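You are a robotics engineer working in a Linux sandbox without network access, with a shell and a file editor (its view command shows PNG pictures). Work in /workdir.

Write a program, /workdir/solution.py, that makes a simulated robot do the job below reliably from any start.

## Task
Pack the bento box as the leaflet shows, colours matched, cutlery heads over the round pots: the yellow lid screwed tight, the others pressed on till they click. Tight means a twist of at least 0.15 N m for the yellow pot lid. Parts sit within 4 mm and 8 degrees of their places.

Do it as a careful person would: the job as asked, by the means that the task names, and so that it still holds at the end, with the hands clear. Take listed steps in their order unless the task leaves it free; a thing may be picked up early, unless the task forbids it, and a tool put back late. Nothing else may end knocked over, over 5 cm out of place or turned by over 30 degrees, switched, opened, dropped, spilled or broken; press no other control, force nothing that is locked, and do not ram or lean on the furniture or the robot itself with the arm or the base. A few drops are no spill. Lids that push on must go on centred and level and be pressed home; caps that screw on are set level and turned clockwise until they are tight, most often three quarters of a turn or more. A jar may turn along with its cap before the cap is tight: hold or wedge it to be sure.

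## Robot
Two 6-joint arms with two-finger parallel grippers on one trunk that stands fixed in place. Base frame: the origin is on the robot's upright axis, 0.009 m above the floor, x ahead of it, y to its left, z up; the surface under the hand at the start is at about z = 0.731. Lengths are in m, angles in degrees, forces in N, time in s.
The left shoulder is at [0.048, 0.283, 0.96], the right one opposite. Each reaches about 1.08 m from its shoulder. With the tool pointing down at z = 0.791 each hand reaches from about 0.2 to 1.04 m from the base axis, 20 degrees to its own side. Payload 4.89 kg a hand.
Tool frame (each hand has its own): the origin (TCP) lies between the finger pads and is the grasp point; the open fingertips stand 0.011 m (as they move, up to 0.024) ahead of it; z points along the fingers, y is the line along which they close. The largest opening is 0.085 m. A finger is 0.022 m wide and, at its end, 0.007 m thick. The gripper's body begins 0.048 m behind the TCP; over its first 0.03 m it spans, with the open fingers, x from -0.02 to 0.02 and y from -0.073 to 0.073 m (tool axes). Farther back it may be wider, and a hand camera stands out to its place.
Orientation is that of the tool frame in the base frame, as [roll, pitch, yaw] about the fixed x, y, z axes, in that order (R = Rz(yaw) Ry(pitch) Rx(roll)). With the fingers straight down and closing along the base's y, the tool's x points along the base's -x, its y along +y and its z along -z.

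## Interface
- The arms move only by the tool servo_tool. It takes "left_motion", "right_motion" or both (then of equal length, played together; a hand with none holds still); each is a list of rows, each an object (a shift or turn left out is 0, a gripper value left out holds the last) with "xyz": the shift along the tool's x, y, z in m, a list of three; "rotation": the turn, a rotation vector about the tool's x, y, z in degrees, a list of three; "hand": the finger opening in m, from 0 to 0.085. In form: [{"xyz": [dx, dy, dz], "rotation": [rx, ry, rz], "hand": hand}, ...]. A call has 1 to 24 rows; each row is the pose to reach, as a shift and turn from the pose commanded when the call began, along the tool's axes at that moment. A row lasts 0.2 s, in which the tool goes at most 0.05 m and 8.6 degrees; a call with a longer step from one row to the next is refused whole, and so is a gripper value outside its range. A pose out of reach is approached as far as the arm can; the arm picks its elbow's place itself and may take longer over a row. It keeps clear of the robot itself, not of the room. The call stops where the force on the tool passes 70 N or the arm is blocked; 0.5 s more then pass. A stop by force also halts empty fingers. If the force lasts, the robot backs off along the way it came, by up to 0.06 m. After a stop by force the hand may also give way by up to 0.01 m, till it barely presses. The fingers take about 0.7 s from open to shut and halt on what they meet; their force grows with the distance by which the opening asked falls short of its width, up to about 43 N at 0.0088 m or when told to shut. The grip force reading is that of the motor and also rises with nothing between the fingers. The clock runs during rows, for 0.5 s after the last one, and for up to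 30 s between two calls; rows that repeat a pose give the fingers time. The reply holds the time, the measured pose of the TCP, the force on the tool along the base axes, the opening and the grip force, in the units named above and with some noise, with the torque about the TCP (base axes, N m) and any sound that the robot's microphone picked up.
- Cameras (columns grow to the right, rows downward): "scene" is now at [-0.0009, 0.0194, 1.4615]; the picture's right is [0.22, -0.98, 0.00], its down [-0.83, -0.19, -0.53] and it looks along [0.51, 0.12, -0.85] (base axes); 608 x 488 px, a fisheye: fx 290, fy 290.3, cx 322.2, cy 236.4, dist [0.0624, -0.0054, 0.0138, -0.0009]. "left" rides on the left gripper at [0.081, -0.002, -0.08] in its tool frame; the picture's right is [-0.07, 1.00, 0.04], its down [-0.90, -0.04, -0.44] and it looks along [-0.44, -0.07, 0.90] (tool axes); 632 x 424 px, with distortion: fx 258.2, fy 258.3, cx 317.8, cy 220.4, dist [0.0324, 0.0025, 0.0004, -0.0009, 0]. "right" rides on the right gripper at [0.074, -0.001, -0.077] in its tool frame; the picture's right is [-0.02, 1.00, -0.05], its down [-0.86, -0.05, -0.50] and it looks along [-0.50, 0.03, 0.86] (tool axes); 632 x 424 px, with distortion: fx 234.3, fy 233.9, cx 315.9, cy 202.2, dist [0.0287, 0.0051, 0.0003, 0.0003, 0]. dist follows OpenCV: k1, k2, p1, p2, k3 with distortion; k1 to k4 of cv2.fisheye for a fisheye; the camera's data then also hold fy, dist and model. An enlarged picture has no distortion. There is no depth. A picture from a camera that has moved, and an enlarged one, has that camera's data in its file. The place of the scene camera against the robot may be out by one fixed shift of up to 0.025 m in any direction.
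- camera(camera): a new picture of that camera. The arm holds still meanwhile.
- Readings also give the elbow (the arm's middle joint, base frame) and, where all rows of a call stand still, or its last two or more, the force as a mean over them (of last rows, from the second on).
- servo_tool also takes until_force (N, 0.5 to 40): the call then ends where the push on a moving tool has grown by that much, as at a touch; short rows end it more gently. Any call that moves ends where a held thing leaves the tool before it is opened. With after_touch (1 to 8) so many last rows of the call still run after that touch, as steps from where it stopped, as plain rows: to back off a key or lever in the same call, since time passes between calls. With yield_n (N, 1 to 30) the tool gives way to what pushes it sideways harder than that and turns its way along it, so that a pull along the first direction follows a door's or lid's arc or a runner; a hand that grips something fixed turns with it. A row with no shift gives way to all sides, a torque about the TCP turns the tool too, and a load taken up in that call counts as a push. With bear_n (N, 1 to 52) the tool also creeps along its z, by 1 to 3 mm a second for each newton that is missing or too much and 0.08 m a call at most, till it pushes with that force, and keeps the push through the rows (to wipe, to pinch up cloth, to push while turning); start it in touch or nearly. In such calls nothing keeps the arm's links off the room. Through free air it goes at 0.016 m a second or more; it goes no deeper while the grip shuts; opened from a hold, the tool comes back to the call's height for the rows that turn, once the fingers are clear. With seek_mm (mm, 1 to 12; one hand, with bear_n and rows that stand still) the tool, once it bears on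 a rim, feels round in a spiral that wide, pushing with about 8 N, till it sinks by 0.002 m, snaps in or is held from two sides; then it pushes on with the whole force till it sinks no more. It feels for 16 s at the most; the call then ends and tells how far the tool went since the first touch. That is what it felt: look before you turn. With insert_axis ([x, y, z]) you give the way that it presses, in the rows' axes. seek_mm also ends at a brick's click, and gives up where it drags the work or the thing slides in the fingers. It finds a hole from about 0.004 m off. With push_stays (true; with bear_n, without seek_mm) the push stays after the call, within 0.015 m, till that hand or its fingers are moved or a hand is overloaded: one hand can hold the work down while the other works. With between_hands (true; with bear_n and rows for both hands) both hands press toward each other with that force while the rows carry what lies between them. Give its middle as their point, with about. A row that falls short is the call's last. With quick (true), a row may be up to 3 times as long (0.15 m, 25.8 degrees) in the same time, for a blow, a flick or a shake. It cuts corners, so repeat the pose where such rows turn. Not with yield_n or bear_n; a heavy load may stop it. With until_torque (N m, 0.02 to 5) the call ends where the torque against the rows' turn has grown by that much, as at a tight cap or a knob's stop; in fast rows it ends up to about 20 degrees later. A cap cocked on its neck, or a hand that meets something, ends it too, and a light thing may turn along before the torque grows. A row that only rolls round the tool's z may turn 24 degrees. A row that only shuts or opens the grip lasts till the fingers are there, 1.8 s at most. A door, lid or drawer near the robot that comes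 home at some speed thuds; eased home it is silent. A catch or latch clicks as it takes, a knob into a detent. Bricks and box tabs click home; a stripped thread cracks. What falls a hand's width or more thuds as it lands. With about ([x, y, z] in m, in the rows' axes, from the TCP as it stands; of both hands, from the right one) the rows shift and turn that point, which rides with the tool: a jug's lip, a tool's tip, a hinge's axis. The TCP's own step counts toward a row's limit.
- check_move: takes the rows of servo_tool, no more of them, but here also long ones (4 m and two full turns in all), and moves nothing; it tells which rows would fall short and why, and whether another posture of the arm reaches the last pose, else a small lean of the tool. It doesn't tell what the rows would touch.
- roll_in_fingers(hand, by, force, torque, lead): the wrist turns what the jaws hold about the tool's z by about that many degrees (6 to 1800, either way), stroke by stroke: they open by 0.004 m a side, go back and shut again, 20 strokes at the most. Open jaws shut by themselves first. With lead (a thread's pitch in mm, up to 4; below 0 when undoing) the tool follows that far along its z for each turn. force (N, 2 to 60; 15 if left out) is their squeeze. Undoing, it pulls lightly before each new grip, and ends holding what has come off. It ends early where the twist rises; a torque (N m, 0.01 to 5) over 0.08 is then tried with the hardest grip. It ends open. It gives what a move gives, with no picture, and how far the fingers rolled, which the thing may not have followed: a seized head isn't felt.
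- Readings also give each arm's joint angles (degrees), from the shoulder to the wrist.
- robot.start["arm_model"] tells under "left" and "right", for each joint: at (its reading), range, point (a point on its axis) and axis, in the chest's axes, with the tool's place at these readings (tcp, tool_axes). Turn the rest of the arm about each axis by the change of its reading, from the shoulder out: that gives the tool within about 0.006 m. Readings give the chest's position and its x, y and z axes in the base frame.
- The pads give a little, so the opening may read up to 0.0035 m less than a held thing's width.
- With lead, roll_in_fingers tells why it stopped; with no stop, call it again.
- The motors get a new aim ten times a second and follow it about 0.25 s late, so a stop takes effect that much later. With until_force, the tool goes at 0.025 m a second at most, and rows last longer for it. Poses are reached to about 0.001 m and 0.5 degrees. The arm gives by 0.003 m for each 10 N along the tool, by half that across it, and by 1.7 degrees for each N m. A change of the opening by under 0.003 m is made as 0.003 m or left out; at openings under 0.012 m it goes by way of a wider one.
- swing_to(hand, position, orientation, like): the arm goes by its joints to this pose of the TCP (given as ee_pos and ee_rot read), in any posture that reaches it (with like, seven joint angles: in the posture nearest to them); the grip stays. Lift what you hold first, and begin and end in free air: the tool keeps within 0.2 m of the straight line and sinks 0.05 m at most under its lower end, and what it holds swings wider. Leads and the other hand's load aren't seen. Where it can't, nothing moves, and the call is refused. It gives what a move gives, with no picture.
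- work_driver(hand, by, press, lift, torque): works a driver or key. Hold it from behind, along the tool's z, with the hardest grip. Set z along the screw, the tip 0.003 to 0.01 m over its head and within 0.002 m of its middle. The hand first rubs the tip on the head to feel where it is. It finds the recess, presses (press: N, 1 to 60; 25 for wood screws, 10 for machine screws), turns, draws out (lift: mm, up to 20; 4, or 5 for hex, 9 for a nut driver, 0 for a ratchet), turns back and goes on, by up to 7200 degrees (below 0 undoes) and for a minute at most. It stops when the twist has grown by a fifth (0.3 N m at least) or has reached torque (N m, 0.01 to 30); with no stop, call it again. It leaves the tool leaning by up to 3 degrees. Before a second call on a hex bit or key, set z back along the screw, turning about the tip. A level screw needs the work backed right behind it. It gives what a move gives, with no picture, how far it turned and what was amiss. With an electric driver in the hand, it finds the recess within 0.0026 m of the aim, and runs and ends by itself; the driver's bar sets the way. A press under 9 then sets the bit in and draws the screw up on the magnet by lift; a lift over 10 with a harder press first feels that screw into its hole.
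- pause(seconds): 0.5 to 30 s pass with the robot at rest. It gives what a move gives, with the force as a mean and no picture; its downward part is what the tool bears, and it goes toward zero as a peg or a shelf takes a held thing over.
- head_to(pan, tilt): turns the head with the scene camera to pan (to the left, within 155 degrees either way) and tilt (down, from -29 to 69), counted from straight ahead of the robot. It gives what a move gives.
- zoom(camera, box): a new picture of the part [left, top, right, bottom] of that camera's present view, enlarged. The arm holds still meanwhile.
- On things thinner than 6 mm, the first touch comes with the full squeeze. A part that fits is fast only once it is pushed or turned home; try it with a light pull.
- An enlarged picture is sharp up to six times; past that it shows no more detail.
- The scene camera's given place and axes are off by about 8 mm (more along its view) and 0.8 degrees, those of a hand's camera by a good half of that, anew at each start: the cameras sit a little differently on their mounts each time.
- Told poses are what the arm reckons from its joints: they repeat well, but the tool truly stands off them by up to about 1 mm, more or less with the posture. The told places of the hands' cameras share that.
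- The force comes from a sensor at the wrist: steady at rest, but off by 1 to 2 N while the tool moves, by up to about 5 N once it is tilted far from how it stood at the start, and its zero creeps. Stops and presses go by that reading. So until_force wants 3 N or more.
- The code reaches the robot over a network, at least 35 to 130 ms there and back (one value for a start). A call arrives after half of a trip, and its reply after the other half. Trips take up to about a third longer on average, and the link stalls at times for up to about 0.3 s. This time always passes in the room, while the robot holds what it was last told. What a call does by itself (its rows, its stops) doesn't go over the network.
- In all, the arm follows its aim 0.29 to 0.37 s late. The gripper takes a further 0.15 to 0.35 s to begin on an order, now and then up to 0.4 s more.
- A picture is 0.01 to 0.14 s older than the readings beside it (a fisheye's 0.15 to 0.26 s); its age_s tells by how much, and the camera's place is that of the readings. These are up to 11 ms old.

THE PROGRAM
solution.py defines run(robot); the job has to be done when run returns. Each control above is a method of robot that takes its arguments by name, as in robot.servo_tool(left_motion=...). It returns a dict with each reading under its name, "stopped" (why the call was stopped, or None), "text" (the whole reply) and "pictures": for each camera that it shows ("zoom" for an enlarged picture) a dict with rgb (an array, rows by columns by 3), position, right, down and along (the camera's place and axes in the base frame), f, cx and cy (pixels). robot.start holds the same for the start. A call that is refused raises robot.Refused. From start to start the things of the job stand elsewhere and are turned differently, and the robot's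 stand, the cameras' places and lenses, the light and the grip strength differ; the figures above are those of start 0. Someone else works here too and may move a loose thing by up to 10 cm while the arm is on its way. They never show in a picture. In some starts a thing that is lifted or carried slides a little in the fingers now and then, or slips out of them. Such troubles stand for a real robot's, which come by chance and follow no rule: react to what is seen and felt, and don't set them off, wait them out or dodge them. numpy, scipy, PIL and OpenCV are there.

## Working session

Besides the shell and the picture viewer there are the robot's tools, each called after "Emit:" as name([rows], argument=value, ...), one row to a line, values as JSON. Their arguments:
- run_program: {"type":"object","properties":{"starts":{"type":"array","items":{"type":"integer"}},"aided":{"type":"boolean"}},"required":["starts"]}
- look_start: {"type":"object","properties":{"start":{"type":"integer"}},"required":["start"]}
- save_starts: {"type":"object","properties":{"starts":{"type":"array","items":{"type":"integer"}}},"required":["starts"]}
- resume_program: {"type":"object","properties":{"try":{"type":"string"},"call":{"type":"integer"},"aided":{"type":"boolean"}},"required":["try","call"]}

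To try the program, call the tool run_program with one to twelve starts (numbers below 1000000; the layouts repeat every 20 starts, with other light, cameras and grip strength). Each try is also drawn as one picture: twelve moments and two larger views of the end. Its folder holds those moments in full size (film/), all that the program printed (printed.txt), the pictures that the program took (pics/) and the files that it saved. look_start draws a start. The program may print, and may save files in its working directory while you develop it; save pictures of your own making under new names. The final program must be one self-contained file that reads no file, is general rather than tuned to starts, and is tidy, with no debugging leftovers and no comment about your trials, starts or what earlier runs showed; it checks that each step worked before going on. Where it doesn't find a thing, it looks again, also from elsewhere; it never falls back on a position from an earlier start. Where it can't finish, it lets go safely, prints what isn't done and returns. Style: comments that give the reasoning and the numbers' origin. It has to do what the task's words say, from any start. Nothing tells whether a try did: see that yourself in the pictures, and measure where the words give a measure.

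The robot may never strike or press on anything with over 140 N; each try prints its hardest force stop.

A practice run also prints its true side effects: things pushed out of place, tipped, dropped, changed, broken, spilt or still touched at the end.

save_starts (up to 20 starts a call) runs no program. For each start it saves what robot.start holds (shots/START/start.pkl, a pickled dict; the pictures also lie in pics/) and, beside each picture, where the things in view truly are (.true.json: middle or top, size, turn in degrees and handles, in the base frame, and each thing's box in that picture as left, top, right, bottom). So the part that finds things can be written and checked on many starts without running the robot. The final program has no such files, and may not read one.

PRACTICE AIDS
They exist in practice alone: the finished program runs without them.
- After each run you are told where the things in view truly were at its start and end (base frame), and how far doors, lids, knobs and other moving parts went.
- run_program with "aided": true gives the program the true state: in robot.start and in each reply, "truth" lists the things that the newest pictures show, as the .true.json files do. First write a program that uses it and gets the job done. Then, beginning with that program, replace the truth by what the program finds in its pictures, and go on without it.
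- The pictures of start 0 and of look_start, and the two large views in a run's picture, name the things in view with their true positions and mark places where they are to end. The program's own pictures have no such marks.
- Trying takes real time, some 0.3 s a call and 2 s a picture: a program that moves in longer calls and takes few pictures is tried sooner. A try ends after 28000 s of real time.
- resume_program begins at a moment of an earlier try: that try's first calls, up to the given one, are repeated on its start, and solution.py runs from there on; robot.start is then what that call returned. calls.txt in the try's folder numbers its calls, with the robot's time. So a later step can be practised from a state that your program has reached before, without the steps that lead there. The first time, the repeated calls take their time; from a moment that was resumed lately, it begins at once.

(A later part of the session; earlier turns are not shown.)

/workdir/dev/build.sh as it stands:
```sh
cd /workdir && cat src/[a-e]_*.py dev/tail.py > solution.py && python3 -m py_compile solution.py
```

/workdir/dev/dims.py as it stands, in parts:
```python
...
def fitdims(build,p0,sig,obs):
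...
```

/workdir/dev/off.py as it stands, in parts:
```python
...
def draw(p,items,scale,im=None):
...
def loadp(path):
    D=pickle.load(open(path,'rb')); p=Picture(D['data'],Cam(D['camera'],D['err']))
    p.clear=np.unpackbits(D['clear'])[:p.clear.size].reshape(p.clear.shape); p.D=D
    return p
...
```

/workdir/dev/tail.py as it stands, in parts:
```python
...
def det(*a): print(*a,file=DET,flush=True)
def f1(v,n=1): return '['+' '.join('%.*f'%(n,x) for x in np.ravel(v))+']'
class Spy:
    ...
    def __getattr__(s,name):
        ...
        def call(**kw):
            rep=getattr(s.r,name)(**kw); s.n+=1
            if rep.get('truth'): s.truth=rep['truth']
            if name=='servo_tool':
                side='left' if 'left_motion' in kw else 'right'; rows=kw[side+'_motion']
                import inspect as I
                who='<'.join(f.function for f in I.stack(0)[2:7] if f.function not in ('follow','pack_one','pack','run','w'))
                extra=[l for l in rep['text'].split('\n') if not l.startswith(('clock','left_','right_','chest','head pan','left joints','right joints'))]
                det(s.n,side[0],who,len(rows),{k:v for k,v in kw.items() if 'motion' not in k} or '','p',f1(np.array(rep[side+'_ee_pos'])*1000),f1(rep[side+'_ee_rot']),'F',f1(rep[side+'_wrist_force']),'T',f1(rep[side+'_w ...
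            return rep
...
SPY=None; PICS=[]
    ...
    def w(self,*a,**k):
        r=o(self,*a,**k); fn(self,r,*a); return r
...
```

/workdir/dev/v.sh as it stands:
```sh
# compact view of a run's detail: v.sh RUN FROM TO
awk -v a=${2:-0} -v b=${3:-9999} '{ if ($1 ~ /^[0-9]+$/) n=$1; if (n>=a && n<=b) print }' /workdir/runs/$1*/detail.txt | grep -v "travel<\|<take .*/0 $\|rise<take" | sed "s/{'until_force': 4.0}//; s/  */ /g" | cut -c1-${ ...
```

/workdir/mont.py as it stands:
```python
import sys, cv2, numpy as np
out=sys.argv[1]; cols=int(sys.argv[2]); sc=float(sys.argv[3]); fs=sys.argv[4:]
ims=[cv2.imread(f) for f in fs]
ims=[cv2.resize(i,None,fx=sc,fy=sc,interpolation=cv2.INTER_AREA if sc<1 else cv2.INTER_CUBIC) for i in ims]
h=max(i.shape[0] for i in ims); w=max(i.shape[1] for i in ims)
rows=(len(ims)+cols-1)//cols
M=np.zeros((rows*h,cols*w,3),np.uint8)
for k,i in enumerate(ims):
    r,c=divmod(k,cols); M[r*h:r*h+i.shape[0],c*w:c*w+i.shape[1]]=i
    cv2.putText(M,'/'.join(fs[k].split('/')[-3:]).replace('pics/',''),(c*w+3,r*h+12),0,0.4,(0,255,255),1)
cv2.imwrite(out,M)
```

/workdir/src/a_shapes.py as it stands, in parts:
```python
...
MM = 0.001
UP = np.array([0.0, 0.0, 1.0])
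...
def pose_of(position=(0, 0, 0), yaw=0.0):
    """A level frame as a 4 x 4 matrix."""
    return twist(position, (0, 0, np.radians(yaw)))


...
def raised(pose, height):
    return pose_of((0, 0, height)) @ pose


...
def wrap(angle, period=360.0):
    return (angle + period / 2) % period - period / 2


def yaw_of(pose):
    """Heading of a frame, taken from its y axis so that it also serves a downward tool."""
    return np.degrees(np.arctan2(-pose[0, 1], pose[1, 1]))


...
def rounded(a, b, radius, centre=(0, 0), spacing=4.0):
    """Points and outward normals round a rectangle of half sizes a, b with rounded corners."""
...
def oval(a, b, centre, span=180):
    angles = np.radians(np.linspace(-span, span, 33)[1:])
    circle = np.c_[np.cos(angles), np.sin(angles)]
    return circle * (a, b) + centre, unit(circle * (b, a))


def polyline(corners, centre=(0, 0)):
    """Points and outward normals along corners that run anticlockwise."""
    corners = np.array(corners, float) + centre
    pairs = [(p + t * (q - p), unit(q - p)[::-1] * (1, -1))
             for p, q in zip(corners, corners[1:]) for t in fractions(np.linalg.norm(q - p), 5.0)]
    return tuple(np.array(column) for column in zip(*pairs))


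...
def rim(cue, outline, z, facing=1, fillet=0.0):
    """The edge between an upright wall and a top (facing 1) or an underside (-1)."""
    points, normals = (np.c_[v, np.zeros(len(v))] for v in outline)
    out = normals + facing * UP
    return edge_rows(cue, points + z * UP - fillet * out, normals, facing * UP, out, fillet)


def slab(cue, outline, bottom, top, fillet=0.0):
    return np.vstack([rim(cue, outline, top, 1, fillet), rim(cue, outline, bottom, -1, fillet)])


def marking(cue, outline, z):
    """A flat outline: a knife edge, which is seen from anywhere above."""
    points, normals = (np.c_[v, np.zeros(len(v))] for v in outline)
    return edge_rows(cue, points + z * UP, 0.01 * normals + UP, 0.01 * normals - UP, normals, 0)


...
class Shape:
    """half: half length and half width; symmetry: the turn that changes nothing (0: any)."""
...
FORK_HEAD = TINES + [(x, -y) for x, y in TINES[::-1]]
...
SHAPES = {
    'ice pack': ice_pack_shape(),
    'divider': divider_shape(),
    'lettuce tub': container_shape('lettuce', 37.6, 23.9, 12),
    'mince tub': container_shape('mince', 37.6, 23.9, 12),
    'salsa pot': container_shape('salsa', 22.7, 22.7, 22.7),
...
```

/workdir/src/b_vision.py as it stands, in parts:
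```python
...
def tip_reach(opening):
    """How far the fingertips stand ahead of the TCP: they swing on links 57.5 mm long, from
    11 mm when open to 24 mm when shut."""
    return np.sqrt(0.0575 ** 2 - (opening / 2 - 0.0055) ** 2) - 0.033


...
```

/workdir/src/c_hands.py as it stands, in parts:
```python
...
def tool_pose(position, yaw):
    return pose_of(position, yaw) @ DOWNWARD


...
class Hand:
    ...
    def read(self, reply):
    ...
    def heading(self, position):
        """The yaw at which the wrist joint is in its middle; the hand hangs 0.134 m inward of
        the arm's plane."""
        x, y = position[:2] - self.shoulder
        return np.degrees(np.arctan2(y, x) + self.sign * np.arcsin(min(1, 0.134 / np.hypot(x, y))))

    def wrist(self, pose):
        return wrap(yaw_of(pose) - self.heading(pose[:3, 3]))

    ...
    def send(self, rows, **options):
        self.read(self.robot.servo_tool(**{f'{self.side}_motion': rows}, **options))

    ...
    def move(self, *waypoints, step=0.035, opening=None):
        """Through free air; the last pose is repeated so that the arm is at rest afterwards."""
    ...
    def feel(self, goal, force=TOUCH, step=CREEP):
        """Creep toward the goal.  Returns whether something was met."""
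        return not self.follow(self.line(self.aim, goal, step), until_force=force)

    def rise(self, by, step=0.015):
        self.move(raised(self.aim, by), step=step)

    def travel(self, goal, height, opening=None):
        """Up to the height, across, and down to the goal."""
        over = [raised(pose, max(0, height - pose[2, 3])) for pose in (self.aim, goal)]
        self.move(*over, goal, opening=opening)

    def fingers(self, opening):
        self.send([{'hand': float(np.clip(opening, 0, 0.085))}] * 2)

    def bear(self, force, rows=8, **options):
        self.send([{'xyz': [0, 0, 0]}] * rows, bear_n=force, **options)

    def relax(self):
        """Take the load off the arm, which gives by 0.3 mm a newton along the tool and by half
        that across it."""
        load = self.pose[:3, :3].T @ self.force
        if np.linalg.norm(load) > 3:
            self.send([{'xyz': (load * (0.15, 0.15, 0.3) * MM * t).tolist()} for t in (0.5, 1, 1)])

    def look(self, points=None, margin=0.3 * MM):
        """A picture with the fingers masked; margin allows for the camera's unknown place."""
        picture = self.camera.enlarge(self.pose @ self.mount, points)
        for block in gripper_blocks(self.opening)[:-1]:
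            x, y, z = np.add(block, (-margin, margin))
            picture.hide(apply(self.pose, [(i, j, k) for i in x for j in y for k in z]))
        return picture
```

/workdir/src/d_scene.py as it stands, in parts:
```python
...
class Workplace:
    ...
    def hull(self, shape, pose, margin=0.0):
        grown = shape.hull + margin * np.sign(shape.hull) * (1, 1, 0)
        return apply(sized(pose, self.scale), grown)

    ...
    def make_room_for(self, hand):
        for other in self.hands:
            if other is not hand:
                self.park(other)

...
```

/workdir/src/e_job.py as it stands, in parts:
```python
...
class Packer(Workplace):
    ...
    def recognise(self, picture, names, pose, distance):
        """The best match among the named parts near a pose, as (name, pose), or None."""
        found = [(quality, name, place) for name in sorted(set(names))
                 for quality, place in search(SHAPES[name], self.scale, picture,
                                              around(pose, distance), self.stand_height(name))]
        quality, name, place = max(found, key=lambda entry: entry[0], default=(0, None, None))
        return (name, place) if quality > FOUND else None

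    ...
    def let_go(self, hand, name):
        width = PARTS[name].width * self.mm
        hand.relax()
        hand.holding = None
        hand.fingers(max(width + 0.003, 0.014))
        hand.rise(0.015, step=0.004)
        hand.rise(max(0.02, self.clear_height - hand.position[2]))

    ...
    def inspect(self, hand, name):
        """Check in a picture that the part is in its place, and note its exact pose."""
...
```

View /tmp/m.png

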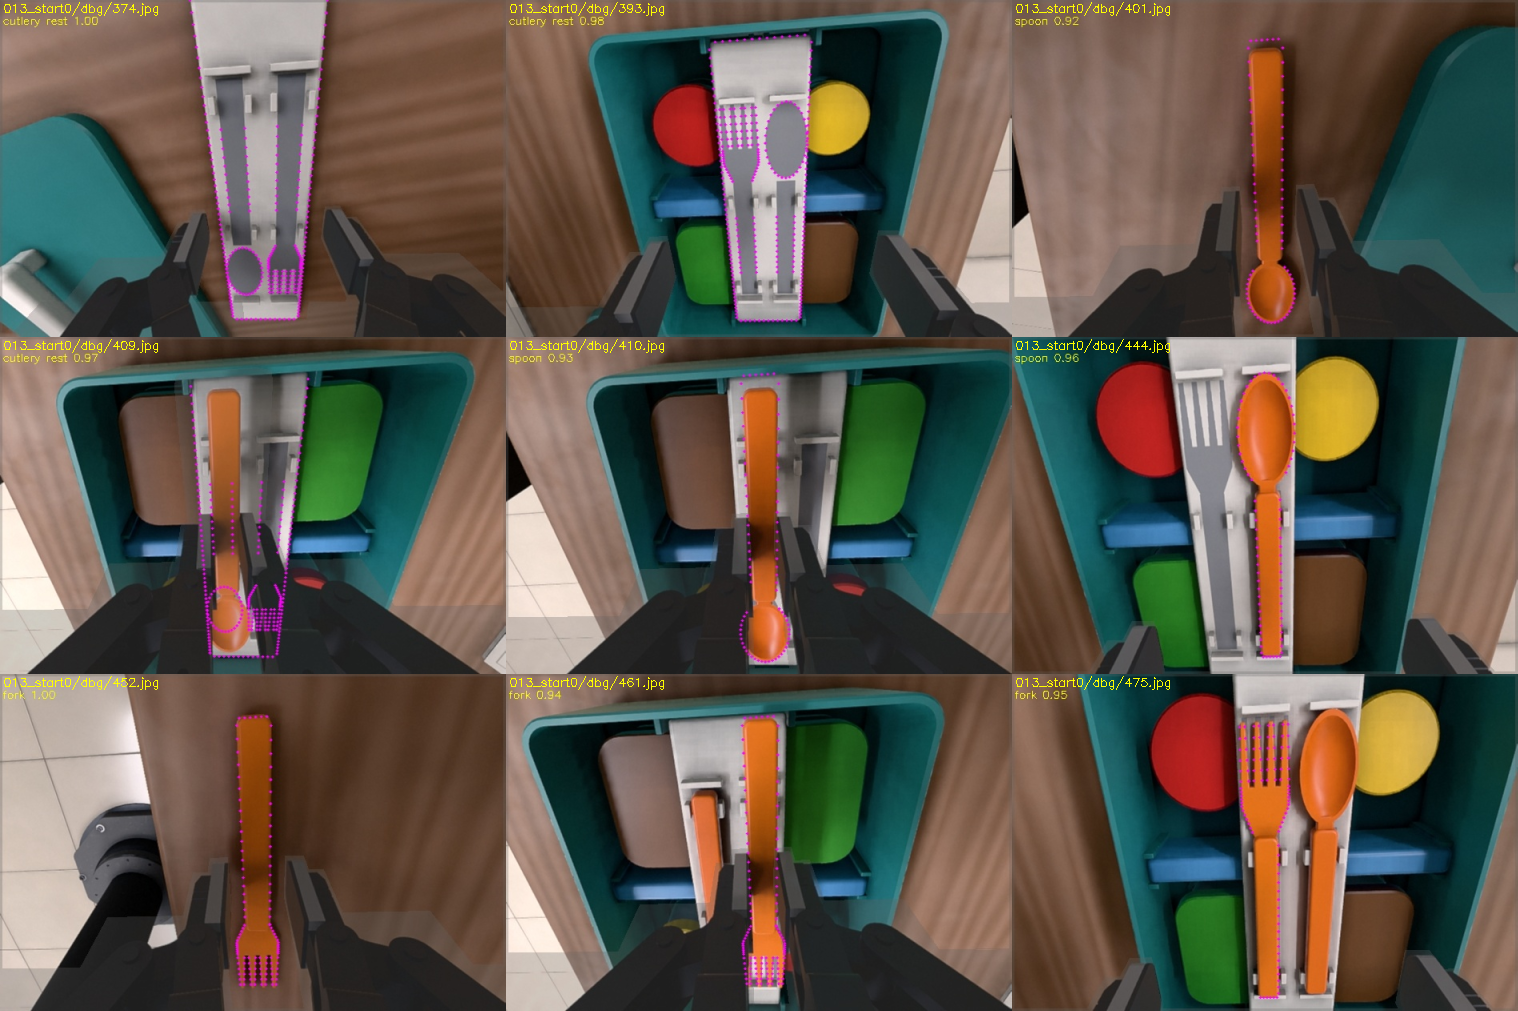

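```bash
cd /workdir; cat > dev/m7.py <<'E'
exec(open('/workdir/dev/dims.py').read())
S,TB=1.046,0.7311
def ob(n,name,z):
    f=f'runs/013_start0/dbg/{n}.pkl'; p=loadp(f)
    q=max([x for x in p.D['fits'] if x[0]==name],key=lambda x:x[3])[2]
    return (p,S,pose_of((*q[:2,3],z),yaw_of(q)),f)
obs=[ob(n,'spoon',TB-0.0002) for n in (396,398,401)]
obs=[(o[0],o[1],o[2]@pose_of((0.0015,0,0)),o[3]) for o in obs]+[ob(444,'spoon',0.7880)]
def sp(a,b,c,hz,end,w,h):
    return Shape((75, 12.5), 2, 9, 360,
                 [slab('warm', polyline([(23, w), (-end, w), (-end, -w), (23, -w)]), 0, h, 2),
                  marking('warm', oval(a,b,(c,0),145), hz)],[])
sh,sup=fitdims(sp,[24,12.5,51,8,75,6,9],[2,2,2,3,0.01,0.3,0.3],obs)
ims=[draw(o[0],[(sh,s[0])],S) for o,s in zip(obs,sup)]
for s in sup: print(f1(s[0][:3,3]*1000))
obs=[ob(n,'fork',TB-0.0002) for n in (447,449,452)]+[ob(475,'fork',0.7880)]
def fk(x0,x1,x2,x3,hz,end,w,h):
    T_=[(x0, -6), (x1, -11), (x2, -11), (x3, -10.3), (x3, -8.3), (x2, -7.2), (x2, -5.0),(x3, -4.1), (x3, -2.1), (x2, -1.1)]
    return Shape((75, 12.5), 2, 9, 360,
                 [slab('warm', polyline([(23, w), (-end, w), (-end, -w), (23, -w)]), 0, h, 2),
                  marking('warm', polyline(T_+[(x,-y) for x,y in T_[::-1]]), hz)],[])
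sh,sup=fitdims(fk,[25,38,48,75,2,75,6,9],[2,2,2,2,3,0.01,0.3,0.3],obs)
ims+=[draw(o[0],[(sh,s[0])],S) for o,s in zip(obs,sup)]
for s in sup: print(f1(s[0][:3,3]*1000))
for k,im in enumerate(ims): cv2.imwrite(f'/tmp/o{k}.png',im[...,::-1])
E
python3 dev/m7.py; python3 mont.py /tmp/m.png 3 0.9 /tmp/o{1,2,3,5,6,7}.png; cat runs/013_start0/printed.txt | tail -5
```

```text
4 pics [24.00 12.50 51.00 8.00 75.00 6.00 9.00] -> [24.05 12.68 50.52 6.29 75.00 5.93 11.49] sup [0.97 0.99 1.00 0.95]
[428.5 260.3 730.8]
[428.5 259.9 730.8]
[428.3 260.2 731.0]
[493.8 6.9 788.1]
4 pics [25.00 38.00 48.00 75.00 2.00 75.00 6.00 9.00] -> [25.21 38.28 50.16 77.32 0.83 75.00 6.05 8.88] sup [0.96 0.99 1.00 0.95]
[345.0 496.6 730.8]
[344.8 496.7 730.9]
[344.9 496.0 730.9]
[522.2 12.4 788.0]
left: [] calls 506 cpu 5
```

View /tmp/m.png

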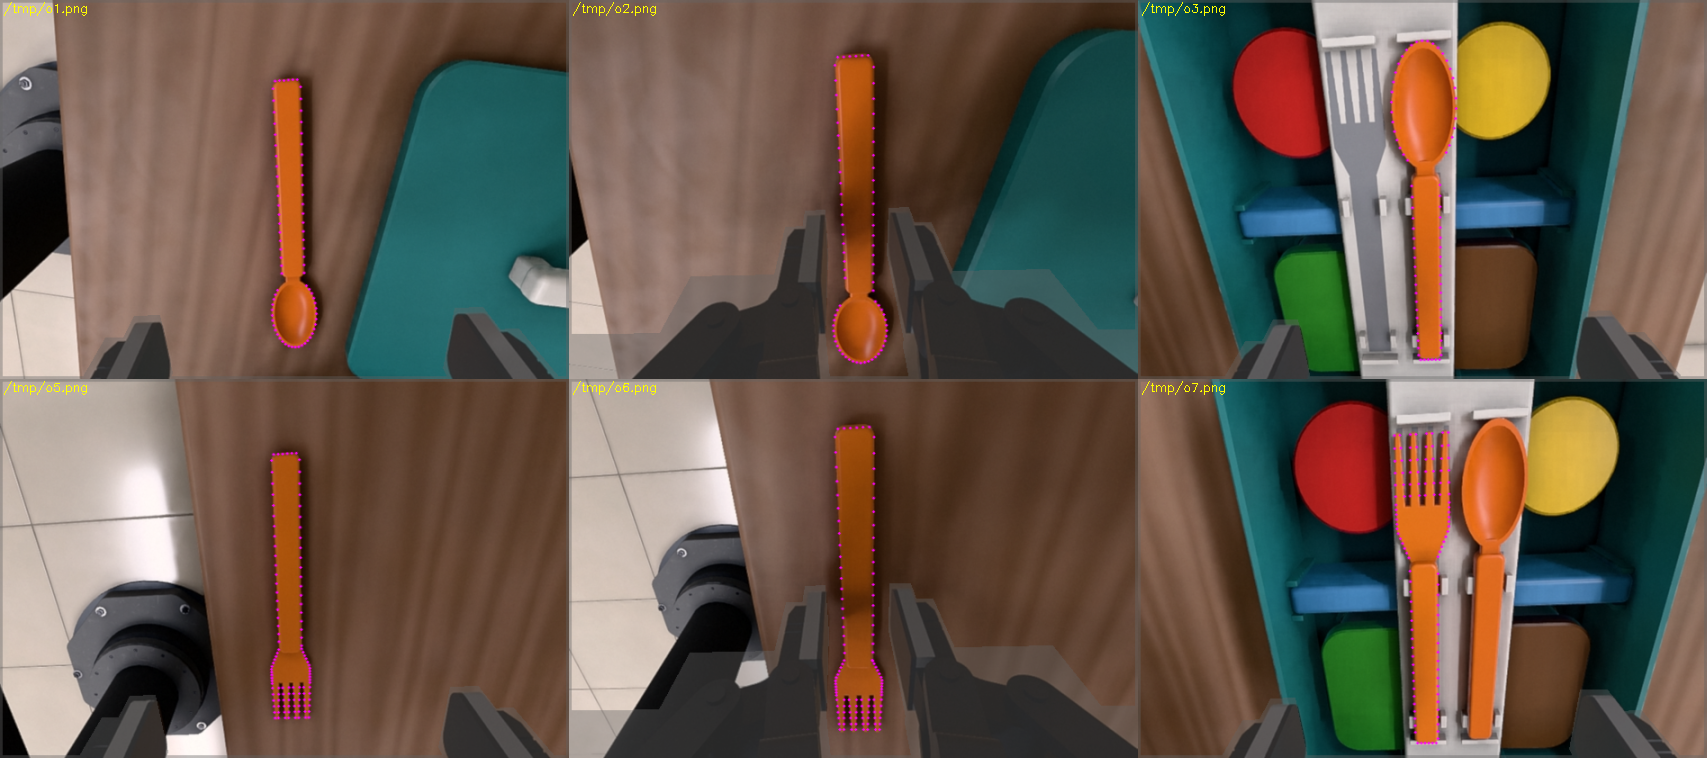

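```bash
cd /workdir; cat > dev/x2.py <<'E'
hand=w.hands[1]
pose=w.box@w.packed['yellow lid']
width=45*w.mm
goal=tool_pose(pose[:3,3]+(1.6*MM+0*w.mm+tip_reach(width))*UP,0)
goal=tool_pose(goal[:3,3],90)
hand.move(raised(goal,0.06),opening=width+0.006)
hand.feel(goal)
hand.fingers(width-0.012)
hand.bear(10)
z=hand.torque[2]
for k in range(16):
    hand.send([{'rotation':[0,0,t*2.5]} for t in range(1,7)],bear_n=25,until_torque=0.3)
    if hand.stopped or hand.torque[2]-z>0.3: break
w.let_go(hand,'yellow lid')
w.inspect(hand,'yellow lid')
hand=w.hands[0]; w.make_room_for(hand)
for name in ('spoon','fork','cutlery rest','box lid'):
    pose=next(p for n,p in w.loose if n==name)
    for yaw in (-90,0,90,178):
        tool=tool_pose((*pose[:2,3],w.clear_height),wrap(yaw_of(pose),90)+yaw)
        if abs(hand.wrist(tool))>165: tool=tool_pose(tool[:3,3],hand.heading(tool[:3,3])+np.sign(hand.wrist(tool))*165)
        hand.travel(tool,w.clear_height,opening=0.085)
        r=w.recognise(hand.look(w.hull(SHAPES[name],pose,15)),[name],pose,0.016)
        if r: pose=r[1]
E
echo '{"state":"/workdir/runs/013_start0/state/299.pkl","exec":"/workdir/dev/x2.py"}' > dev/cfg.json; sh dev/build.sh
```

```text
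(no output)
```

Emit:
resume_program(try="013_start0", call=299)

```text
start 0: the program ran to its end; ended at 725 s after 63 calls; force stops 0; side effects: none; picture: runs/014_start0/film.png
truly, at the start (base frame, m): bento box middle [0.504, 0.025, 0.769], turned -91.0 degrees; ice pack middle [0.371, -0.044, 0.754], turned 178.0 degrees; divider middle [0.541, -0.193, 0.76], turned 81.0 degrees; divider middle [0.578, -0.199, 0.76], turned 81.0 degrees; lettuce tub middle [0.671, -0.272, 0.751], turned 143.0 degrees; mince tub middle [0.34, -0.192, 0.751], turned -157.0 degrees; salsa pot middle [0.396, -0.312, 0.751], turned -88.0 degrees; dressing pot middle [0.668, -0.004, 0.751], turned 33.0 degrees; travel fork middle [0.345, 0.497, 0.736], turned -89.0 degrees; travel spoon middle [0.428, 0.261, 0.736], turned -77.0 degrees; cutlery rest middle [0.558, 0.434, 0.739], turned -11.0 degrees; green tub lid middle [0.474, -0.16, 0.737], turned -109.0 degrees; brown tub lid middle [0.717, -0.443, 0.737], turned 179.0 degrees; red pot lid middle [0.502, -0.358, 0.737], turned -173.0 degrees; yellow pot lid middle [0.54, -0.463, 0.737], turned -97.0 degrees; bento lid middle [0.598, 0.269, 0.75], turned 3.0 degrees
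truly, at the end (base frame, m): bento box middle [0.506, 0.021, 0.769], turned -91.0 degrees; ice pack middle [0.507, 0.021, 0.758], turned 89.0 degrees; divider middle [0.507, 0.081, 0.758], turned 90.0 degrees; divider middle [0.506, -0.04, 0.758], turned -92.0 degrees; lettuce tub middle [0.552, 0.082, 0.755], turned -91.0 degrees; mince tub middle [0.462, 0.084, 0.755], turned -91.0 degrees; salsa pot middle [0.551, -0.041, 0.755], turned -89.0 degrees; dressing pot middle [0.461, -0.039, 0.755], turned 25.0 degrees; travel fork middle [0.345, 0.497, 0.736], turned -89.0 degrees; travel spoon middle [0.428, 0.261, 0.736], turned -77.0 degrees; cutlery rest middle [0.558, 0.434, 0.739], turned -11.0 degrees; green tub lid middle [0.474, -0.16, 0.737], turned -109.0 degrees; brown tub lid middle [0.717, -0.443, 0.737], turned 179.0 degrees; red pot lid middle [0.551, -0.041, 0.773], turned -174.0 degrees; yellow pot lid middle [0.461, -0.039, 0.773], turned -25.0 degrees; bento lid middle [0.598, 0.269, 0.75], turned 3.0 degrees
left: [['green lid', 'brown lid'], ['cutlery rest'], ['spoon', 'fork'], ['box lid']] calls 362 cpu 2
```

```bash
cd /workdir; W=330 sh dev/v.sh 014 | cut -c1-300
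```

```text
301 r move<<module><<module> 14 p [460.9 -39.3 850.1] [179.6 -0.3 -90.1] F [0.0 -0.7 -0.5] T [0.10 0.02 0.01] w 53.2/0 
302 r feel<<module><<module> 24 p [461.0 -39.3 803.8] [-179.9 -0.2 -90.2] F [-0.4 -0.7 0.2] T [0.10 -0.04 0.00] w 53.2/0 
303 r feel<<module><<module> 7 p [460.5 -39.6 789.8] [-179.9 -0.2 -90.2] F [0.0 -0.2 0.2] T [0.04 0.01 0.03] w 53.2/0 
304 r fingers<<module><<module><_run_code 2 p [460.5 -39.6 789.9] [-179.9 -0.2 -90.2] F [0.0 -0.5 0.7] T [0.06 0.00 0.02] w 47.3/43 
305 r bear<<module><<module><_run_code 8 {'bear_n': 10} p [460.5 -39.5 789.8] [-179.8 -0.2 -90.2] F [0.4 -1.0 10.2] T [0.05 0.02 0.03] w 47.3/42 
306 r <module><<module><_run_code<_run_module_as_main 6 {'bear_n': 25, 'until_torque': 0.3} p [460.9 -39.2 789.4] [-179.8 -0.2 -104.9] F [-3.3 -3.4 24.0] T [-0.05 0.00 0.06] w 47.3/42 
307 r <module><<module><_run_code<_run_module_as_main 6 {'bear_n': 25, 'until_torque': 0.3} p [461.3 -39.1 789.0] [-180.0 0.3 -120.0] F [-3.0 -3.3 25.7] T [-0.05 0.03 0.04] w 47.3/43 
308 r <module><<module><_run_code<_run_module_as_main 6 {'bear_n': 25, 'until_torque': 0.3} p [461.4 -39.0 788.3] [180.0 0.2 -135.2] F [-4.0 -1.4 26.7] T [-0.06 0.04 0.06] w 47.3/42 
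309 r <module><<module><_run_code<_run_module_as_main 6 {'bear_n': 25, 'until_torque': 0.3} p [461.5 -38.9 787.8] [-180.0 0.2 -150.2] F [-1.0 -4.0 26.2] T [0.03 -0.07 0.04] w 47.3/43 
310 r <module><<module><_run_code<_run_module_as_main 6 {'bear_n': 25, 'until_torque': 0.3} p [461.6 -39.0 787.1] [179.9 0.3 -165.0] F [-0.2 -3.5 25.3] T [0.10 -0.07 0.05] w 47.3/43 
311 r <module><<module><_run_code<_run_module_as_main 6 {'bear_n': 25, 'until_torque': 0.3} p [461.6 -39.0 786.6] [179.9 0.3 179.8] F [-3.4 -2.8 22.7] T [-0.06 -0.10 0.04] w 47.3/42 
312 r <module><<module><_run_code<_run_module_as_main 6 {'bear_n': 25, 'until_torque': 0.3} p [461.7 -39.2 785.7] [-179.9 0.0 165.0] F [-2.9 -4.3 25.3] T [0.02 0.02 0.05] w 47.3/43 
313 r <module><<module><_run_code<_run_module_as_main 6 {'bear_n': 25, 'until_torque': 0.3} p [461.6 -39.3 785.4] [180.0 0.2 149.9] F [-2.4 -3.0 24.5] T [-0.07 0.06 0.05] w 47.3/43 
314 r <module><<module><_run_code<_run_module_as_main 6 {'bear_n': 25, 'until_torque': 0.3} p [461.5 -39.3 785.2] [180.0 0.1 134.9] F [-3.5 -3.0 25.0] T [-0.14 -0.09 0.06] w 47.3/43 
315 r <module><<module><_run_code<_run_module_as_main 6 {'bear_n': 25, 'until_torque': 0.3} p [461.6 -39.1 785.2] [-179.7 -0.1 120.9] F [-0.5 -0.5 1.0] T [0.00 -0.09 0.02] w 47.3/43 stopped in row 6 (right hand): the torque grew by the amount asked; the commanded pose is now the measured one
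316 r fingers<let_go<<module><<module> 2 p [461.5 -39.1 785.4] [-179.6 -0.2 121.0] F [-0.7 -0.4 -0.2] T [0.05 -0.06 0.02] w 50.7/0 
317 r move<rise<let_go<<module> 5 p [462.1 -38.9 800.4] [-179.7 -0.2 121.0] F [-0.4 -0.5 -0.8] T [0.06 -0.04 -0.01] w 50.7/0 
318 r move<rise<let_go<<module> 5 p [461.7 -39.1 849.4] [-179.7 -0.2 121.0] F [-0.4 -1.0 -0.9] T [0.14 -0.05 0.00] w 50.7/0 
319 r move<inspect<<module> 10 p [462.0 -39.2 879.5] [-179.8 -0.1 179.3] F [-0.2 0.2 -1.0] T [-0.03 -0.01 0.00] w 85.1/0 
 321 fit find_box box 0.84 d [-0.1 -0.1 0.4] [0.0 0.0 -0.2] at [505.9 21.3 731.5] -91.0
322 r move<inspect<<module> 3 p [516.5 -41.1 880.4] [179.9 -0.2 179.6] F [-0.3 0.2 -0.5] T [-0.03 -0.02 0.01] w 85.1/0 
 323 fit inspect yellow lid 1.00 d [-0.2 1.4 0.7] [0.1 0.2 0.0] at [460.4 -38.3 767.4] -1.0
 323 fit inspect yellow lid 1.00 d [-0.1 1.4 0.0] [0.0 0.0 -0.0] at [460.5 -38.3 766.6] -1.0
 326 search spoon [0.90 0.71 0.22 0.20] [428.0 262.8 731.0] -76.6
 328 search spoon [0.85 0.69 0.27 0.23] [427.4 261.7 730.9] -77.0
 330 search spoon [0.97 0.97 0.29 0.23] [428.1 260.3 730.8] -76.5
 333 search spoon [0.82 0.38 0.12 0.10] [428.5 261.7 731.0] -76.0
 335 search fork [0.96 0.96] [345.1 496.7 731.0] -89.5
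 337 search fork [0.99 0.98 0.25] [344.5 496.8 730.8] -89.3
 339 search fork [0.98 0.98] [344.5 497.0 730.9] -89.4
 341 search fork [0.97 0.42] [344.5 496.2 731.0] -89.6
 344 search cutlery rest [0.96 0.96 0.54 0.42] [557.8 434.0 730.4] -11.1
 346 search cutlery rest [0.96 0.96 0.54 0.37] [557.8 434.0 730.6] -11.1
 348 search cutlery rest [0.96 0.96 0.55 0.28] [557.5 433.8 730.5] -11.1
 350 search cutlery rest [0.98 0.98 0.55 0.27] [557.4 433.6 730.4] -11.1
 353 search box lid [0.98 0.53] [598.3 269.1 730.1] 3.0
 355 search box lid [0.97 0.97 0.97] [598.4 269.2 730.1] 2.9
 357 search box lid [1.00 0.55 0.41] [597.9 269.2 730.2] 2.9
 360 search box lid [0.73 0.73 0.50 0.06] [598.1 268.8 730.4] 3.0
```

```bash
cd /workdir; cat > dev/x2.py <<'E'
hand=w.hands[1]
pose=pose_of((0.461,-0.039,0.7667))
width=45*w.mm
for P in (10,22):
    goal=tool_pose(pose[:3,3]+(4.5*w.mm+tip_reach(width))*UP,25)
    hand.move(raised(goal,0.02),opening=width+0.006)
    hand.feel(goal)
    hand.fingers(width-0.012)
    hand.bear(P)
    for k in range(9):
        hand.send([{'rotation':[0,0,t*1.5]} for t in range(1,4)],bear_n=P)
    hand.relax(); hand.fingers(width+0.006)
w.let_go(hand,'yellow lid')
w.inspect(hand,'yellow lid')
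E
echo '{"state":"/workdir/runs/013_start0/state/299.pkl","exec":"/workdir/dev/x2.py"}' > dev/cfg.json; sed -i "s/'pack','run','w'))/'pack','run','w','<module>','_run_code','_run_module_as_main'))/" dev/tail.py; sh dev/build.sh; head -3 runs/014_start0/calls.txt | cut -c1-150; wc -l runs/014_start0/calls.txt
```

```text
1 2.8 s servo_tool
2 5.5 s servo_tool
3 5.7 s zoom
362 runs/014_start0/calls.txt
```

Emit:
resume_program(try="014_start0", call=323)

```text
start 0: the program ran to its end; ended at 689 s after 40 calls; force stops 0; side effects: none; picture: runs/015_start0/film.png
truly, at the start (base frame, m): bento box middle [0.504, 0.025, 0.769], turned -91.0 degrees; ice pack middle [0.371, -0.044, 0.754], turned 178.0 degrees; divider middle [0.541, -0.193, 0.76], turned 81.0 degrees; divider middle [0.578, -0.199, 0.76], turned 81.0 degrees; lettuce tub middle [0.671, -0.272, 0.751], turned 143.0 degrees; mince tub middle [0.34, -0.192, 0.751], turned -157.0 degrees; salsa pot middle [0.396, -0.312, 0.751], turned -88.0 degrees; dressing pot middle [0.668, -0.004, 0.751], turned 33.0 degrees; travel fork middle [0.345, 0.497, 0.736], turned -89.0 degrees; travel spoon middle [0.428, 0.261, 0.736], turned -77.0 degrees; cutlery rest middle [0.558, 0.434, 0.739], turned -11.0 degrees; green tub lid middle [0.474, -0.16, 0.737], turned -109.0 degrees; brown tub lid middle [0.717, -0.443, 0.737], turned 179.0 degrees; red pot lid middle [0.502, -0.358, 0.737], turned -173.0 degrees; yellow pot lid middle [0.54, -0.463, 0.737], turned -97.0 degrees; bento lid middle [0.598, 0.269, 0.75], turned 3.0 degrees
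truly, at the end (base frame, m): bento box middle [0.507, 0.022, 0.769], turned -91.0 degrees; ice pack middle [0.508, 0.021, 0.758], turned 89.0 degrees; divider middle [0.508, 0.081, 0.758], turned 90.0 degrees; divider middle [0.507, -0.039, 0.758], turned -92.0 degrees; lettuce tub middle [0.553, 0.083, 0.755], turned -91.0 degrees; mince tub middle [0.464, 0.084, 0.755], turned -91.0 degrees; salsa pot middle [0.552, -0.041, 0.755], turned -89.0 degrees; dressing pot middle [0.462, -0.039, 0.755], turned -39.0 degrees; travel fork middle [0.345, 0.497, 0.736], turned -89.0 degrees; travel spoon middle [0.428, 0.261, 0.736], turned -77.0 degrees; cutlery rest middle [0.558, 0.434, 0.739], turned -11.0 degrees; green tub lid middle [0.474, -0.16, 0.737], turned -109.0 degrees; brown tub lid middle [0.717, -0.443, 0.737], turned 179.0 degrees; red pot lid middle [0.552, -0.041, 0.773], turned -174.0 degrees; yellow pot lid middle [0.462, -0.039, 0.773], turned -106.0 degrees; bento lid middle [0.598, 0.269, 0.75], turned 3.0 degrees
left: [['green lid', 'brown lid'], ['cutlery rest'], ['spoon', 'fork'], ['box lid']] calls 339 cpu 1
```

```bash
cd /workdir; W=330 sh dev/v.sh 015 | cut -c1-200; cat > dev/m7.py <<'E'
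exec(open('/workdir/dev/dims.py').read())
S,TB=1.046,0.7309
def ob(r,n,name,z=TB):
    f=f'runs/{r}_start0/dbg/{n}.pkl'; p=loadp(f)
    q=max([x for x in p.D['fits'] if x[0]==name],key=lambda x:x[3])[2]
    return (p,S,pose_of((*q[:2,3],z),yaw_of(q)),f)
obs=[ob('014',n,'spoon') for n in (330,326,328,333)]+[ob('013',n,'spoon') for n in (398,401)]
def sp(a,b,c,hz,end,w,h):
    return Shape((75, 12.5), 2, 9, 360,
                 [slab('warm', polyline([(23, w), (-end, w), (-end, -w), (23, -w)]), 0, h, 2),
                  marking('warm', oval(a,b,(c,0),145), hz)],[])
sh,sup=fitdims(sp,[24,12.5,51,7,75,6,9],[2,2,2,3,0.01,0.3,0.05],obs)
ims=[draw(o[0],[(sh,s[0])],S) for o,s in zip(obs,sup)]
for s in sup: print(f1(s[0][:3,3]*1000))
obs=[ob('014',n,'fork') for n in (335,337,339,341)]+[ob('013',n,'fork') for n in (449,452)]
def fk(x0,x1,x2,x3,hz,end,w,h):
    T_=[(x0, -6), (x1, -11), (x2, -11), (x3, -10.3), (x3, -8.3), (x2, -7.2), (x2, -5.0),(x3, -4.1), (x3, -2.1), (x2, -1.1)]
    tips=np.array([(x3,y) for y in (-9.3,-3.1,3.1,9.3)])
    return Shape((75, 12.5), 2, 9, 360,
                 [slab('warm', polyline([(23, w), (-end, w), (-end, -w), (23, -w)]), 0, h, 2),marking('warm',(tips,0*tips+(1,0)),hz),
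                  marking('warm', polyline(T_+[(x,-y) for x,y in T_[::-1]]), hz)],[])
sh,sup=fitdims(fk,[25,38,48,75,2,75,6,9],[2,2,0.01,2,3,0.01,0.3,0.05],obs)
ims+=[draw(o[0],[(sh,s[0])],S) for o,s in zip(obs,sup)]
for s in sup: print(f1(s[0][:3,3]*1000))
for k,im in enumerate(ims): cv2.imwrite(f'/tmp/o{k}.png',im[...,::-1])
obs=[ob('014',n,'cutlery rest') for n in (344,346,348,350)]
def rs(a,b,h,hp,l):
    return Shape((108, 27), 1.5, 14, 360,[slab('white', rounded(a, b, 1.5), 0, h, 1.5),marking('print', oval(24, 12.5, (51, -l)), hp),marking('print', polyline(FORK_HEAD, (0, l)), hp)]+ [marking('print', polyline(side, (0, y)), hp) for y in (l,-l) for side in ([(0, 6), (-55, 6)], [(-55, -6), (0, -6)])],[])
sh,sup=fitdims(rs,[108,27,8,8,14],[1,1,2,2,1],obs)
obs=[ob('014',n,'box lid') for n in (353,355,357,360)]
def bl(a,b,c,h,ha,hb,hh):
    return Shape((117.5, 90.5), 18.3, 11, 180,[slab('teal', rounded(a,b,c), 0, h),rim('white', rounded(ha, hb, 2), hh, 1, 2.5)],[])
sh,sup=fitdims(bl,[117.5,90.5,18.3,10.5,50,8,34.5],[1,1,0.3,2,1,1,2],obs)
E
python3 dev/m7.py
```

```text
301 r move 5 p [461.2 -38.7 812.8] [-180.0 -0.2 -154.9] F [-0.4 0.5 -0.4] T [-0.08 -0.04 0.01] w 53.2/0 
302 r feel 10 p [461.1 -38.7 793.3] [-180.0 -0.2 -154.9] F [-0.2 -0.3 0.1] T [0.05 -0.03 0.02] w 53.2/0 
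303 r fingers 2 p [461.1 -38.7 793.5] [-180.0 -0.2 -154.9] F [0.0 0.0 0.3] T [0.00 -0.01 0.02] w 46.8/43 
304 r bear 8 {'bear_n': 10} p [461.1 -38.7 793.4] [-180.0 -0.2 -154.9] F [-2.0 -1.5 9.0] T [-0.03 0.04 0.03] w 46.8/43 
305 r 3 {'bear_n': 10} p [461.1 -38.6 793.4] [179.9 -0.2 -159.4] F [-1.7 -1.9 9.4] T [0.11 0.01 0.08] w 46.8/42 
306 r 3 {'bear_n': 10} p [460.9 -38.4 793.3] [179.9 -0.2 -163.8] F [-2.3 -1.9 8.2] T [0.07 0.01 0.06] w 46.8/43 
307 r 3 {'bear_n': 10} p [460.9 -38.3 793.3] [179.9 -0.1 -168.5] F [-1.4 -1.4 10.0] T [-0.08 0.15 0.06] w 46.8/43 
308 r 3 {'bear_n': 10} p [461.0 -38.3 793.3] [179.9 -0.1 -172.8] F [-2.5 -1.2 8.1] T [-0.09 -0.02 0.09] w 46.8/43 
309 r 3 {'bear_n': 10} p [460.8 -38.4 793.3] [179.9 -0.1 -177.5] F [-2.3 -2.0 7.4] T [0.02 0.03 0.07] w 46.8/42 
310 r 3 {'bear_n': 10} p [461.0 -38.4 793.3] [180.0 -0.2 178.2] F [-5.2 -2.7 11.8] T [0.01 0.00 0.06] w 46.8/43 
311 r 3 {'bear_n': 10} p [461.0 -38.3 793.3] [179.9 -0.1 173.8] F [-2.8 -2.1 11.8] T [-0.01 0.05 0.06] w 46.8/42 
312 r 3 {'bear_n': 10} p [461.1 -38.2 793.3] [179.9 -0.1 169.1] F [-2.6 -1.5 10.3] T [-0.03 -0.01 0.06] w 46.8/42 
313 r 3 {'bear_n': 10} p [461.2 -38.2 793.3] [179.9 -0.1 164.6] F [-2.1 -2.2 8.9] T [0.00 0.03 0.08] w 46.8/42 
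314 r relax 3 p [461.3 -38.2 793.3] [179.9 -0.1 164.4] F [-0.3 -0.9 1.4] T [0.06 0.00 0.03] w 46.8/43 
315 r fingers 2 p [460.8 -38.4 792.2] [179.9 -0.1 164.4] F [0.1 -0.4 0.0] T [0.05 0.03 0.02] w 53.5/0 
316 r move 7 p [461.1 -39.2 813.2] [179.8 0.0 -155.2] F [-0.7 0.0 -0.9] T [-0.01 -0.08 0.01] w 53.5/0 
317 r feel 11 p [460.9 -39.3 793.1] [179.8 0.0 -155.3] F [-0.1 -0.8 0.6] T [0.12 -0.01 0.03] w 53.5/0 
318 r fingers 2 p [460.9 -39.3 793.3] [179.9 0.0 -155.3] F [-0.1 -0.5 0.8] T [0.07 -0.02 0.04] w 47.3/42 
319 r bear 8 {'bear_n': 22} p [461.1 -39.0 793.1] [179.9 0.1 -155.3] F [-4.4 -3.4 19.7] T [0.05 0.07 0.01] w 47.3/43 
320 r 3 {'bear_n': 22} p [461.1 -38.6 793.0] [179.8 0.0 -159.4] F [-5.6 -0.3 20.5] T [0.02 -0.01 0.12] w 47.3/43 
321 r 3 {'bear_n': 22} p [461.2 -38.7 792.9] [179.8 0.3 -163.6] F [-4.1 0.1 15.7] T [-0.05 0.02 0.10] w 47.3/43 
322 r 3 {'bear_n': 22} p [461.3 -38.7 792.8] [179.8 0.2 -168.2] F [-3.2 0.7 21.3] T [-0.13 -0.11 0.14] w 47.3/43 
323 r 3 {'bear_n': 22} p [461.4 -38.7 792.8] [179.7 0.0 -172.9] F [-3.9 0.2 22.7] T [-0.15 -0.01 0.16] w 47.3/43 
324 r 3 {'bear_n': 22} p [461.4 -38.8 792.7] [179.8 0.2 -177.2] F [-3.7 0.0 23.7] T [-0.10 -0.03 0.13] w 47.3/43 
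325 r 3 {'bear_n': 22} p [461.4 -38.8 792.6] [179.8 0.2 178.4] F [-3.1 -0.5 22.6] T [0.12 -0.07 0.10] w 47.3/43 
326 r 3 {'bear_n': 22} p [461.4 -38.6 792.6] [179.7 0.2 173.8] F [-3.2 0.2 21.8] T [0.01 -0.10 0.14] w 47.3/43 
327 r 3 {'bear_n': 22} p [461.4 -38.5 792.5] [179.7 0.3 169.3] F [-3.2 -0.1 21.4] T [-0.08 0.02 0.14] w 47.3/43 
328 r 3 {'bear_n': 22} p [461.5 -38.5 792.4] [179.7 -0.1 164.8] F [-2.9 0.2 22.6] T [-0.08 0.06 0.13] w 47.3/43 
329 r relax 3 p [461.3 -39.0 792.5] [179.8 -0.1 164.5] F [0.8 1.3 4.3] T [0.00 -0.02 0.03] w 47.3/43 
330 r fingers 2 p [461.1 -38.9 792.7] [179.8 -0.1 164.5] F [0.2 0.1 0.3] T [-0.01 0.04 0.02] w 53.2/0 
331 r fingers<let_go 2 p [461.1 -38.9 792.7] [179.8 -0.1 164.5] F [0.1 0.2 0.1] T [-0.01 0.02 0.02] w 50.1/0 
332 r move<rise<let_go 5 p [460.2 -39.2 805.3] [179.8 -0.1 164.5] F [-0.7 -0.3 -0.8] T [0.03 -0.10 -0.01] w 50.1/0 
333 r move<rise<let_go 4 p [460.4 -39.2 849.8] [179.8 -0.1 164.5] F [-0.2 0.3 0.2] T [-0.04 -0.02 0.00] w 50.1/0 
334 r move<inspect 4 p [460.5 -39.4 880.0] [-179.9 0.2 179.2] F [-0.3 0.4 -0.3] T [-0.06 -0.01 0.00] w 85.1/0 
 336 fit find_box box 0.85 d [-0.5 1.0 0.4] [0.0 0.0 -0.2] at [507.0 21.7 731.5] -91.0
337 r move<inspect 3 p [517.7 -40.3 879.7] [-179.9 0.2 179.2] F [-0.3 0.6 -0.4] T [-0.08 -0.02 0.01] w 85.1/0 
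 338 fit inspect yellow lid 1.00 d [-0.1 0.2 0.6] [-0.0 0.1 -0.0] at [461.5 -39.1 767.2] -1.0
 338 fit inspect yellow lid 1.00 d [-0.1 0.2 0.0] [0.0 0.0 0.0] at [461.6 -39.1 766.6] -1.0
6 pics [24.00 12.50 51.00 7.00 75.00 6.00 9.00] -> [23.89 12.66 50.46 6.69 75.00 6.05 9.02] sup [1.00 0.99 1.00 0.99 0.99 1.00]
[428.2 259.8 731.1]
[428.7 260.3 730.9]
[428.0 260.3 731.1]
[428.5 260.0 730.9]
[428.5 260.0 730.7]
[428.3 260.6 731.0]
6 pics [25.00 38.00 48.00 75.00 2.00 75.00 6.00 9.00] -> [24.58 37.42 48.00 74.61 2.48 75.00 6.07 8.97] sup [0.94 0.98 1.00 0.97 1.00 1.00]
[345.1 496.6 730.9]
[344.5 496.8 730.7]
[344.5 496.9 730.8]
[344.6 496.2 730.9]
[344.8 496.6 730.9]
[344.9 496.0 730.7]
4 pics [108.00 27.00 8.00 8.00 14.00] -> [107.88 26.98 7.12 7.49 14.02] sup [0.95 0.98 0.96 0.97]
4 pics [117.50 90.50 18.30 10.50 50.00 8.00 34.50] -> [117.37 90.33 18.54 9.87 49.75 8.08 34.28] sup [1.00 1.00 0.99 1.00]
```

```bash
cd /workdir; cat > dev/x2.py <<'E'
hand=w.hands[1]
pose=pose_of((0.461,-0.039,0.7667))
width=45*w.mm
def tr():
    hand.look(w.hull(SHAPES['yellow lid'],pose,60))
    det('  truth',[(t['name'][:6],t['yaw'],t['centre'][2],{k:v for k,v in t.items() if k not in('name','centre','size','yaw','tilt','foot_top_z','box')}) for t in SPY.truth if t['name'] in('yellow pot lid','dressing pot','bento box')])
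op=width-0.010
goal=tool_pose(pose[:3,3]+(11*w.mm+tip_reach(op))*UP,140)
hand.move(raised(goal,0.012),opening=op)
hand.feel(raised(goal,-0.004),step=1.5*MM)
tr()
for P,T in ((22,0.08),(22,0.12),(22,0.16),(50,0.15),(50,0.2),(50,0.25),(50,0.3),(50,0.36)):
    hand.bear(P)
    hand.send([{'rotation':[0,0,t*2.5]} for t in range(1,11)],bear_n=P,until_torque=T)
    tr()
hand.relax(); hand.rise(0.05)
w.inspect(hand,'yellow lid')
E
sh dev/build.sh
```

```text
(no output)
```

Emit:
resume_program(try="014_start0", call=323, aided=true)

```text
start 0: the program ran to its end; ended at 678 s after 36 calls; force stops 0; side effects: none; picture: runs/016_start0/film.png
truly, at the start (base frame, m): bento box middle [0.504, 0.025, 0.769], turned -91.0 degrees; ice pack middle [0.371, -0.044, 0.754], turned 178.0 degrees; divider middle [0.541, -0.193, 0.76], turned 81.0 degrees; divider middle [0.578, -0.199, 0.76], turned 81.0 degrees; lettuce tub middle [0.671, -0.272, 0.751], turned 143.0 degrees; mince tub middle [0.34, -0.192, 0.751], turned -157.0 degrees; salsa pot middle [0.396, -0.312, 0.751], turned -88.0 degrees; dressing pot middle [0.668, -0.004, 0.751], turned 33.0 degrees; travel fork middle [0.345, 0.497, 0.736], turned -89.0 degrees; travel spoon middle [0.428, 0.261, 0.736], turned -77.0 degrees; cutlery rest middle [0.558, 0.434, 0.739], turned -11.0 degrees; green tub lid middle [0.474, -0.16, 0.737], turned -109.0 degrees; brown tub lid middle [0.717, -0.443, 0.737], turned 179.0 degrees; red pot lid middle [0.502, -0.358, 0.737], turned -173.0 degrees; yellow pot lid middle [0.54, -0.463, 0.737], turned -97.0 degrees; bento lid middle [0.598, 0.269, 0.75], turned 3.0 degrees
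truly, at the end (base frame, m): bento box middle [0.513, 0.024, 0.769], turned -92.0 degrees; ice pack middle [0.514, 0.024, 0.758], turned 88.0 degrees; divider middle [0.515, 0.084, 0.758], turned 89.0 degrees; divider middle [0.513, -0.037, 0.758], turned -92.0 degrees; lettuce tub middle [0.56, 0.085, 0.755], turned -92.0 degrees; mince tub middle [0.47, 0.087, 0.755], turned -92.0 degrees; salsa pot middle [0.558, -0.039, 0.755], turned -90.0 degrees; dressing pot middle [0.466, -0.036, 0.755], turned 11.0 degrees; travel fork middle [0.345, 0.497, 0.736], turned -89.0 degrees; travel spoon middle [0.428, 0.261, 0.736], turned -77.0 degrees; cutlery rest middle [0.558, 0.434, 0.739], turned -11.0 degrees; green tub lid middle [0.474, -0.16, 0.737], turned -109.0 degrees; brown tub lid middle [0.717, -0.443, 0.737], turned 179.0 degrees; red pot lid middle [0.558, -0.039, 0.773], turned -175.0 degrees; yellow pot lid middle [0.466, -0.036, 0.773], turned -49.0 degrees; bento lid middle [0.598, 0.269, 0.75], turned 3.0 degrees
left: [['green lid', 'brown lid'], ['cutlery rest'], ['spoon', 'fork'], ['box lid']] calls 335 cpu 1
```

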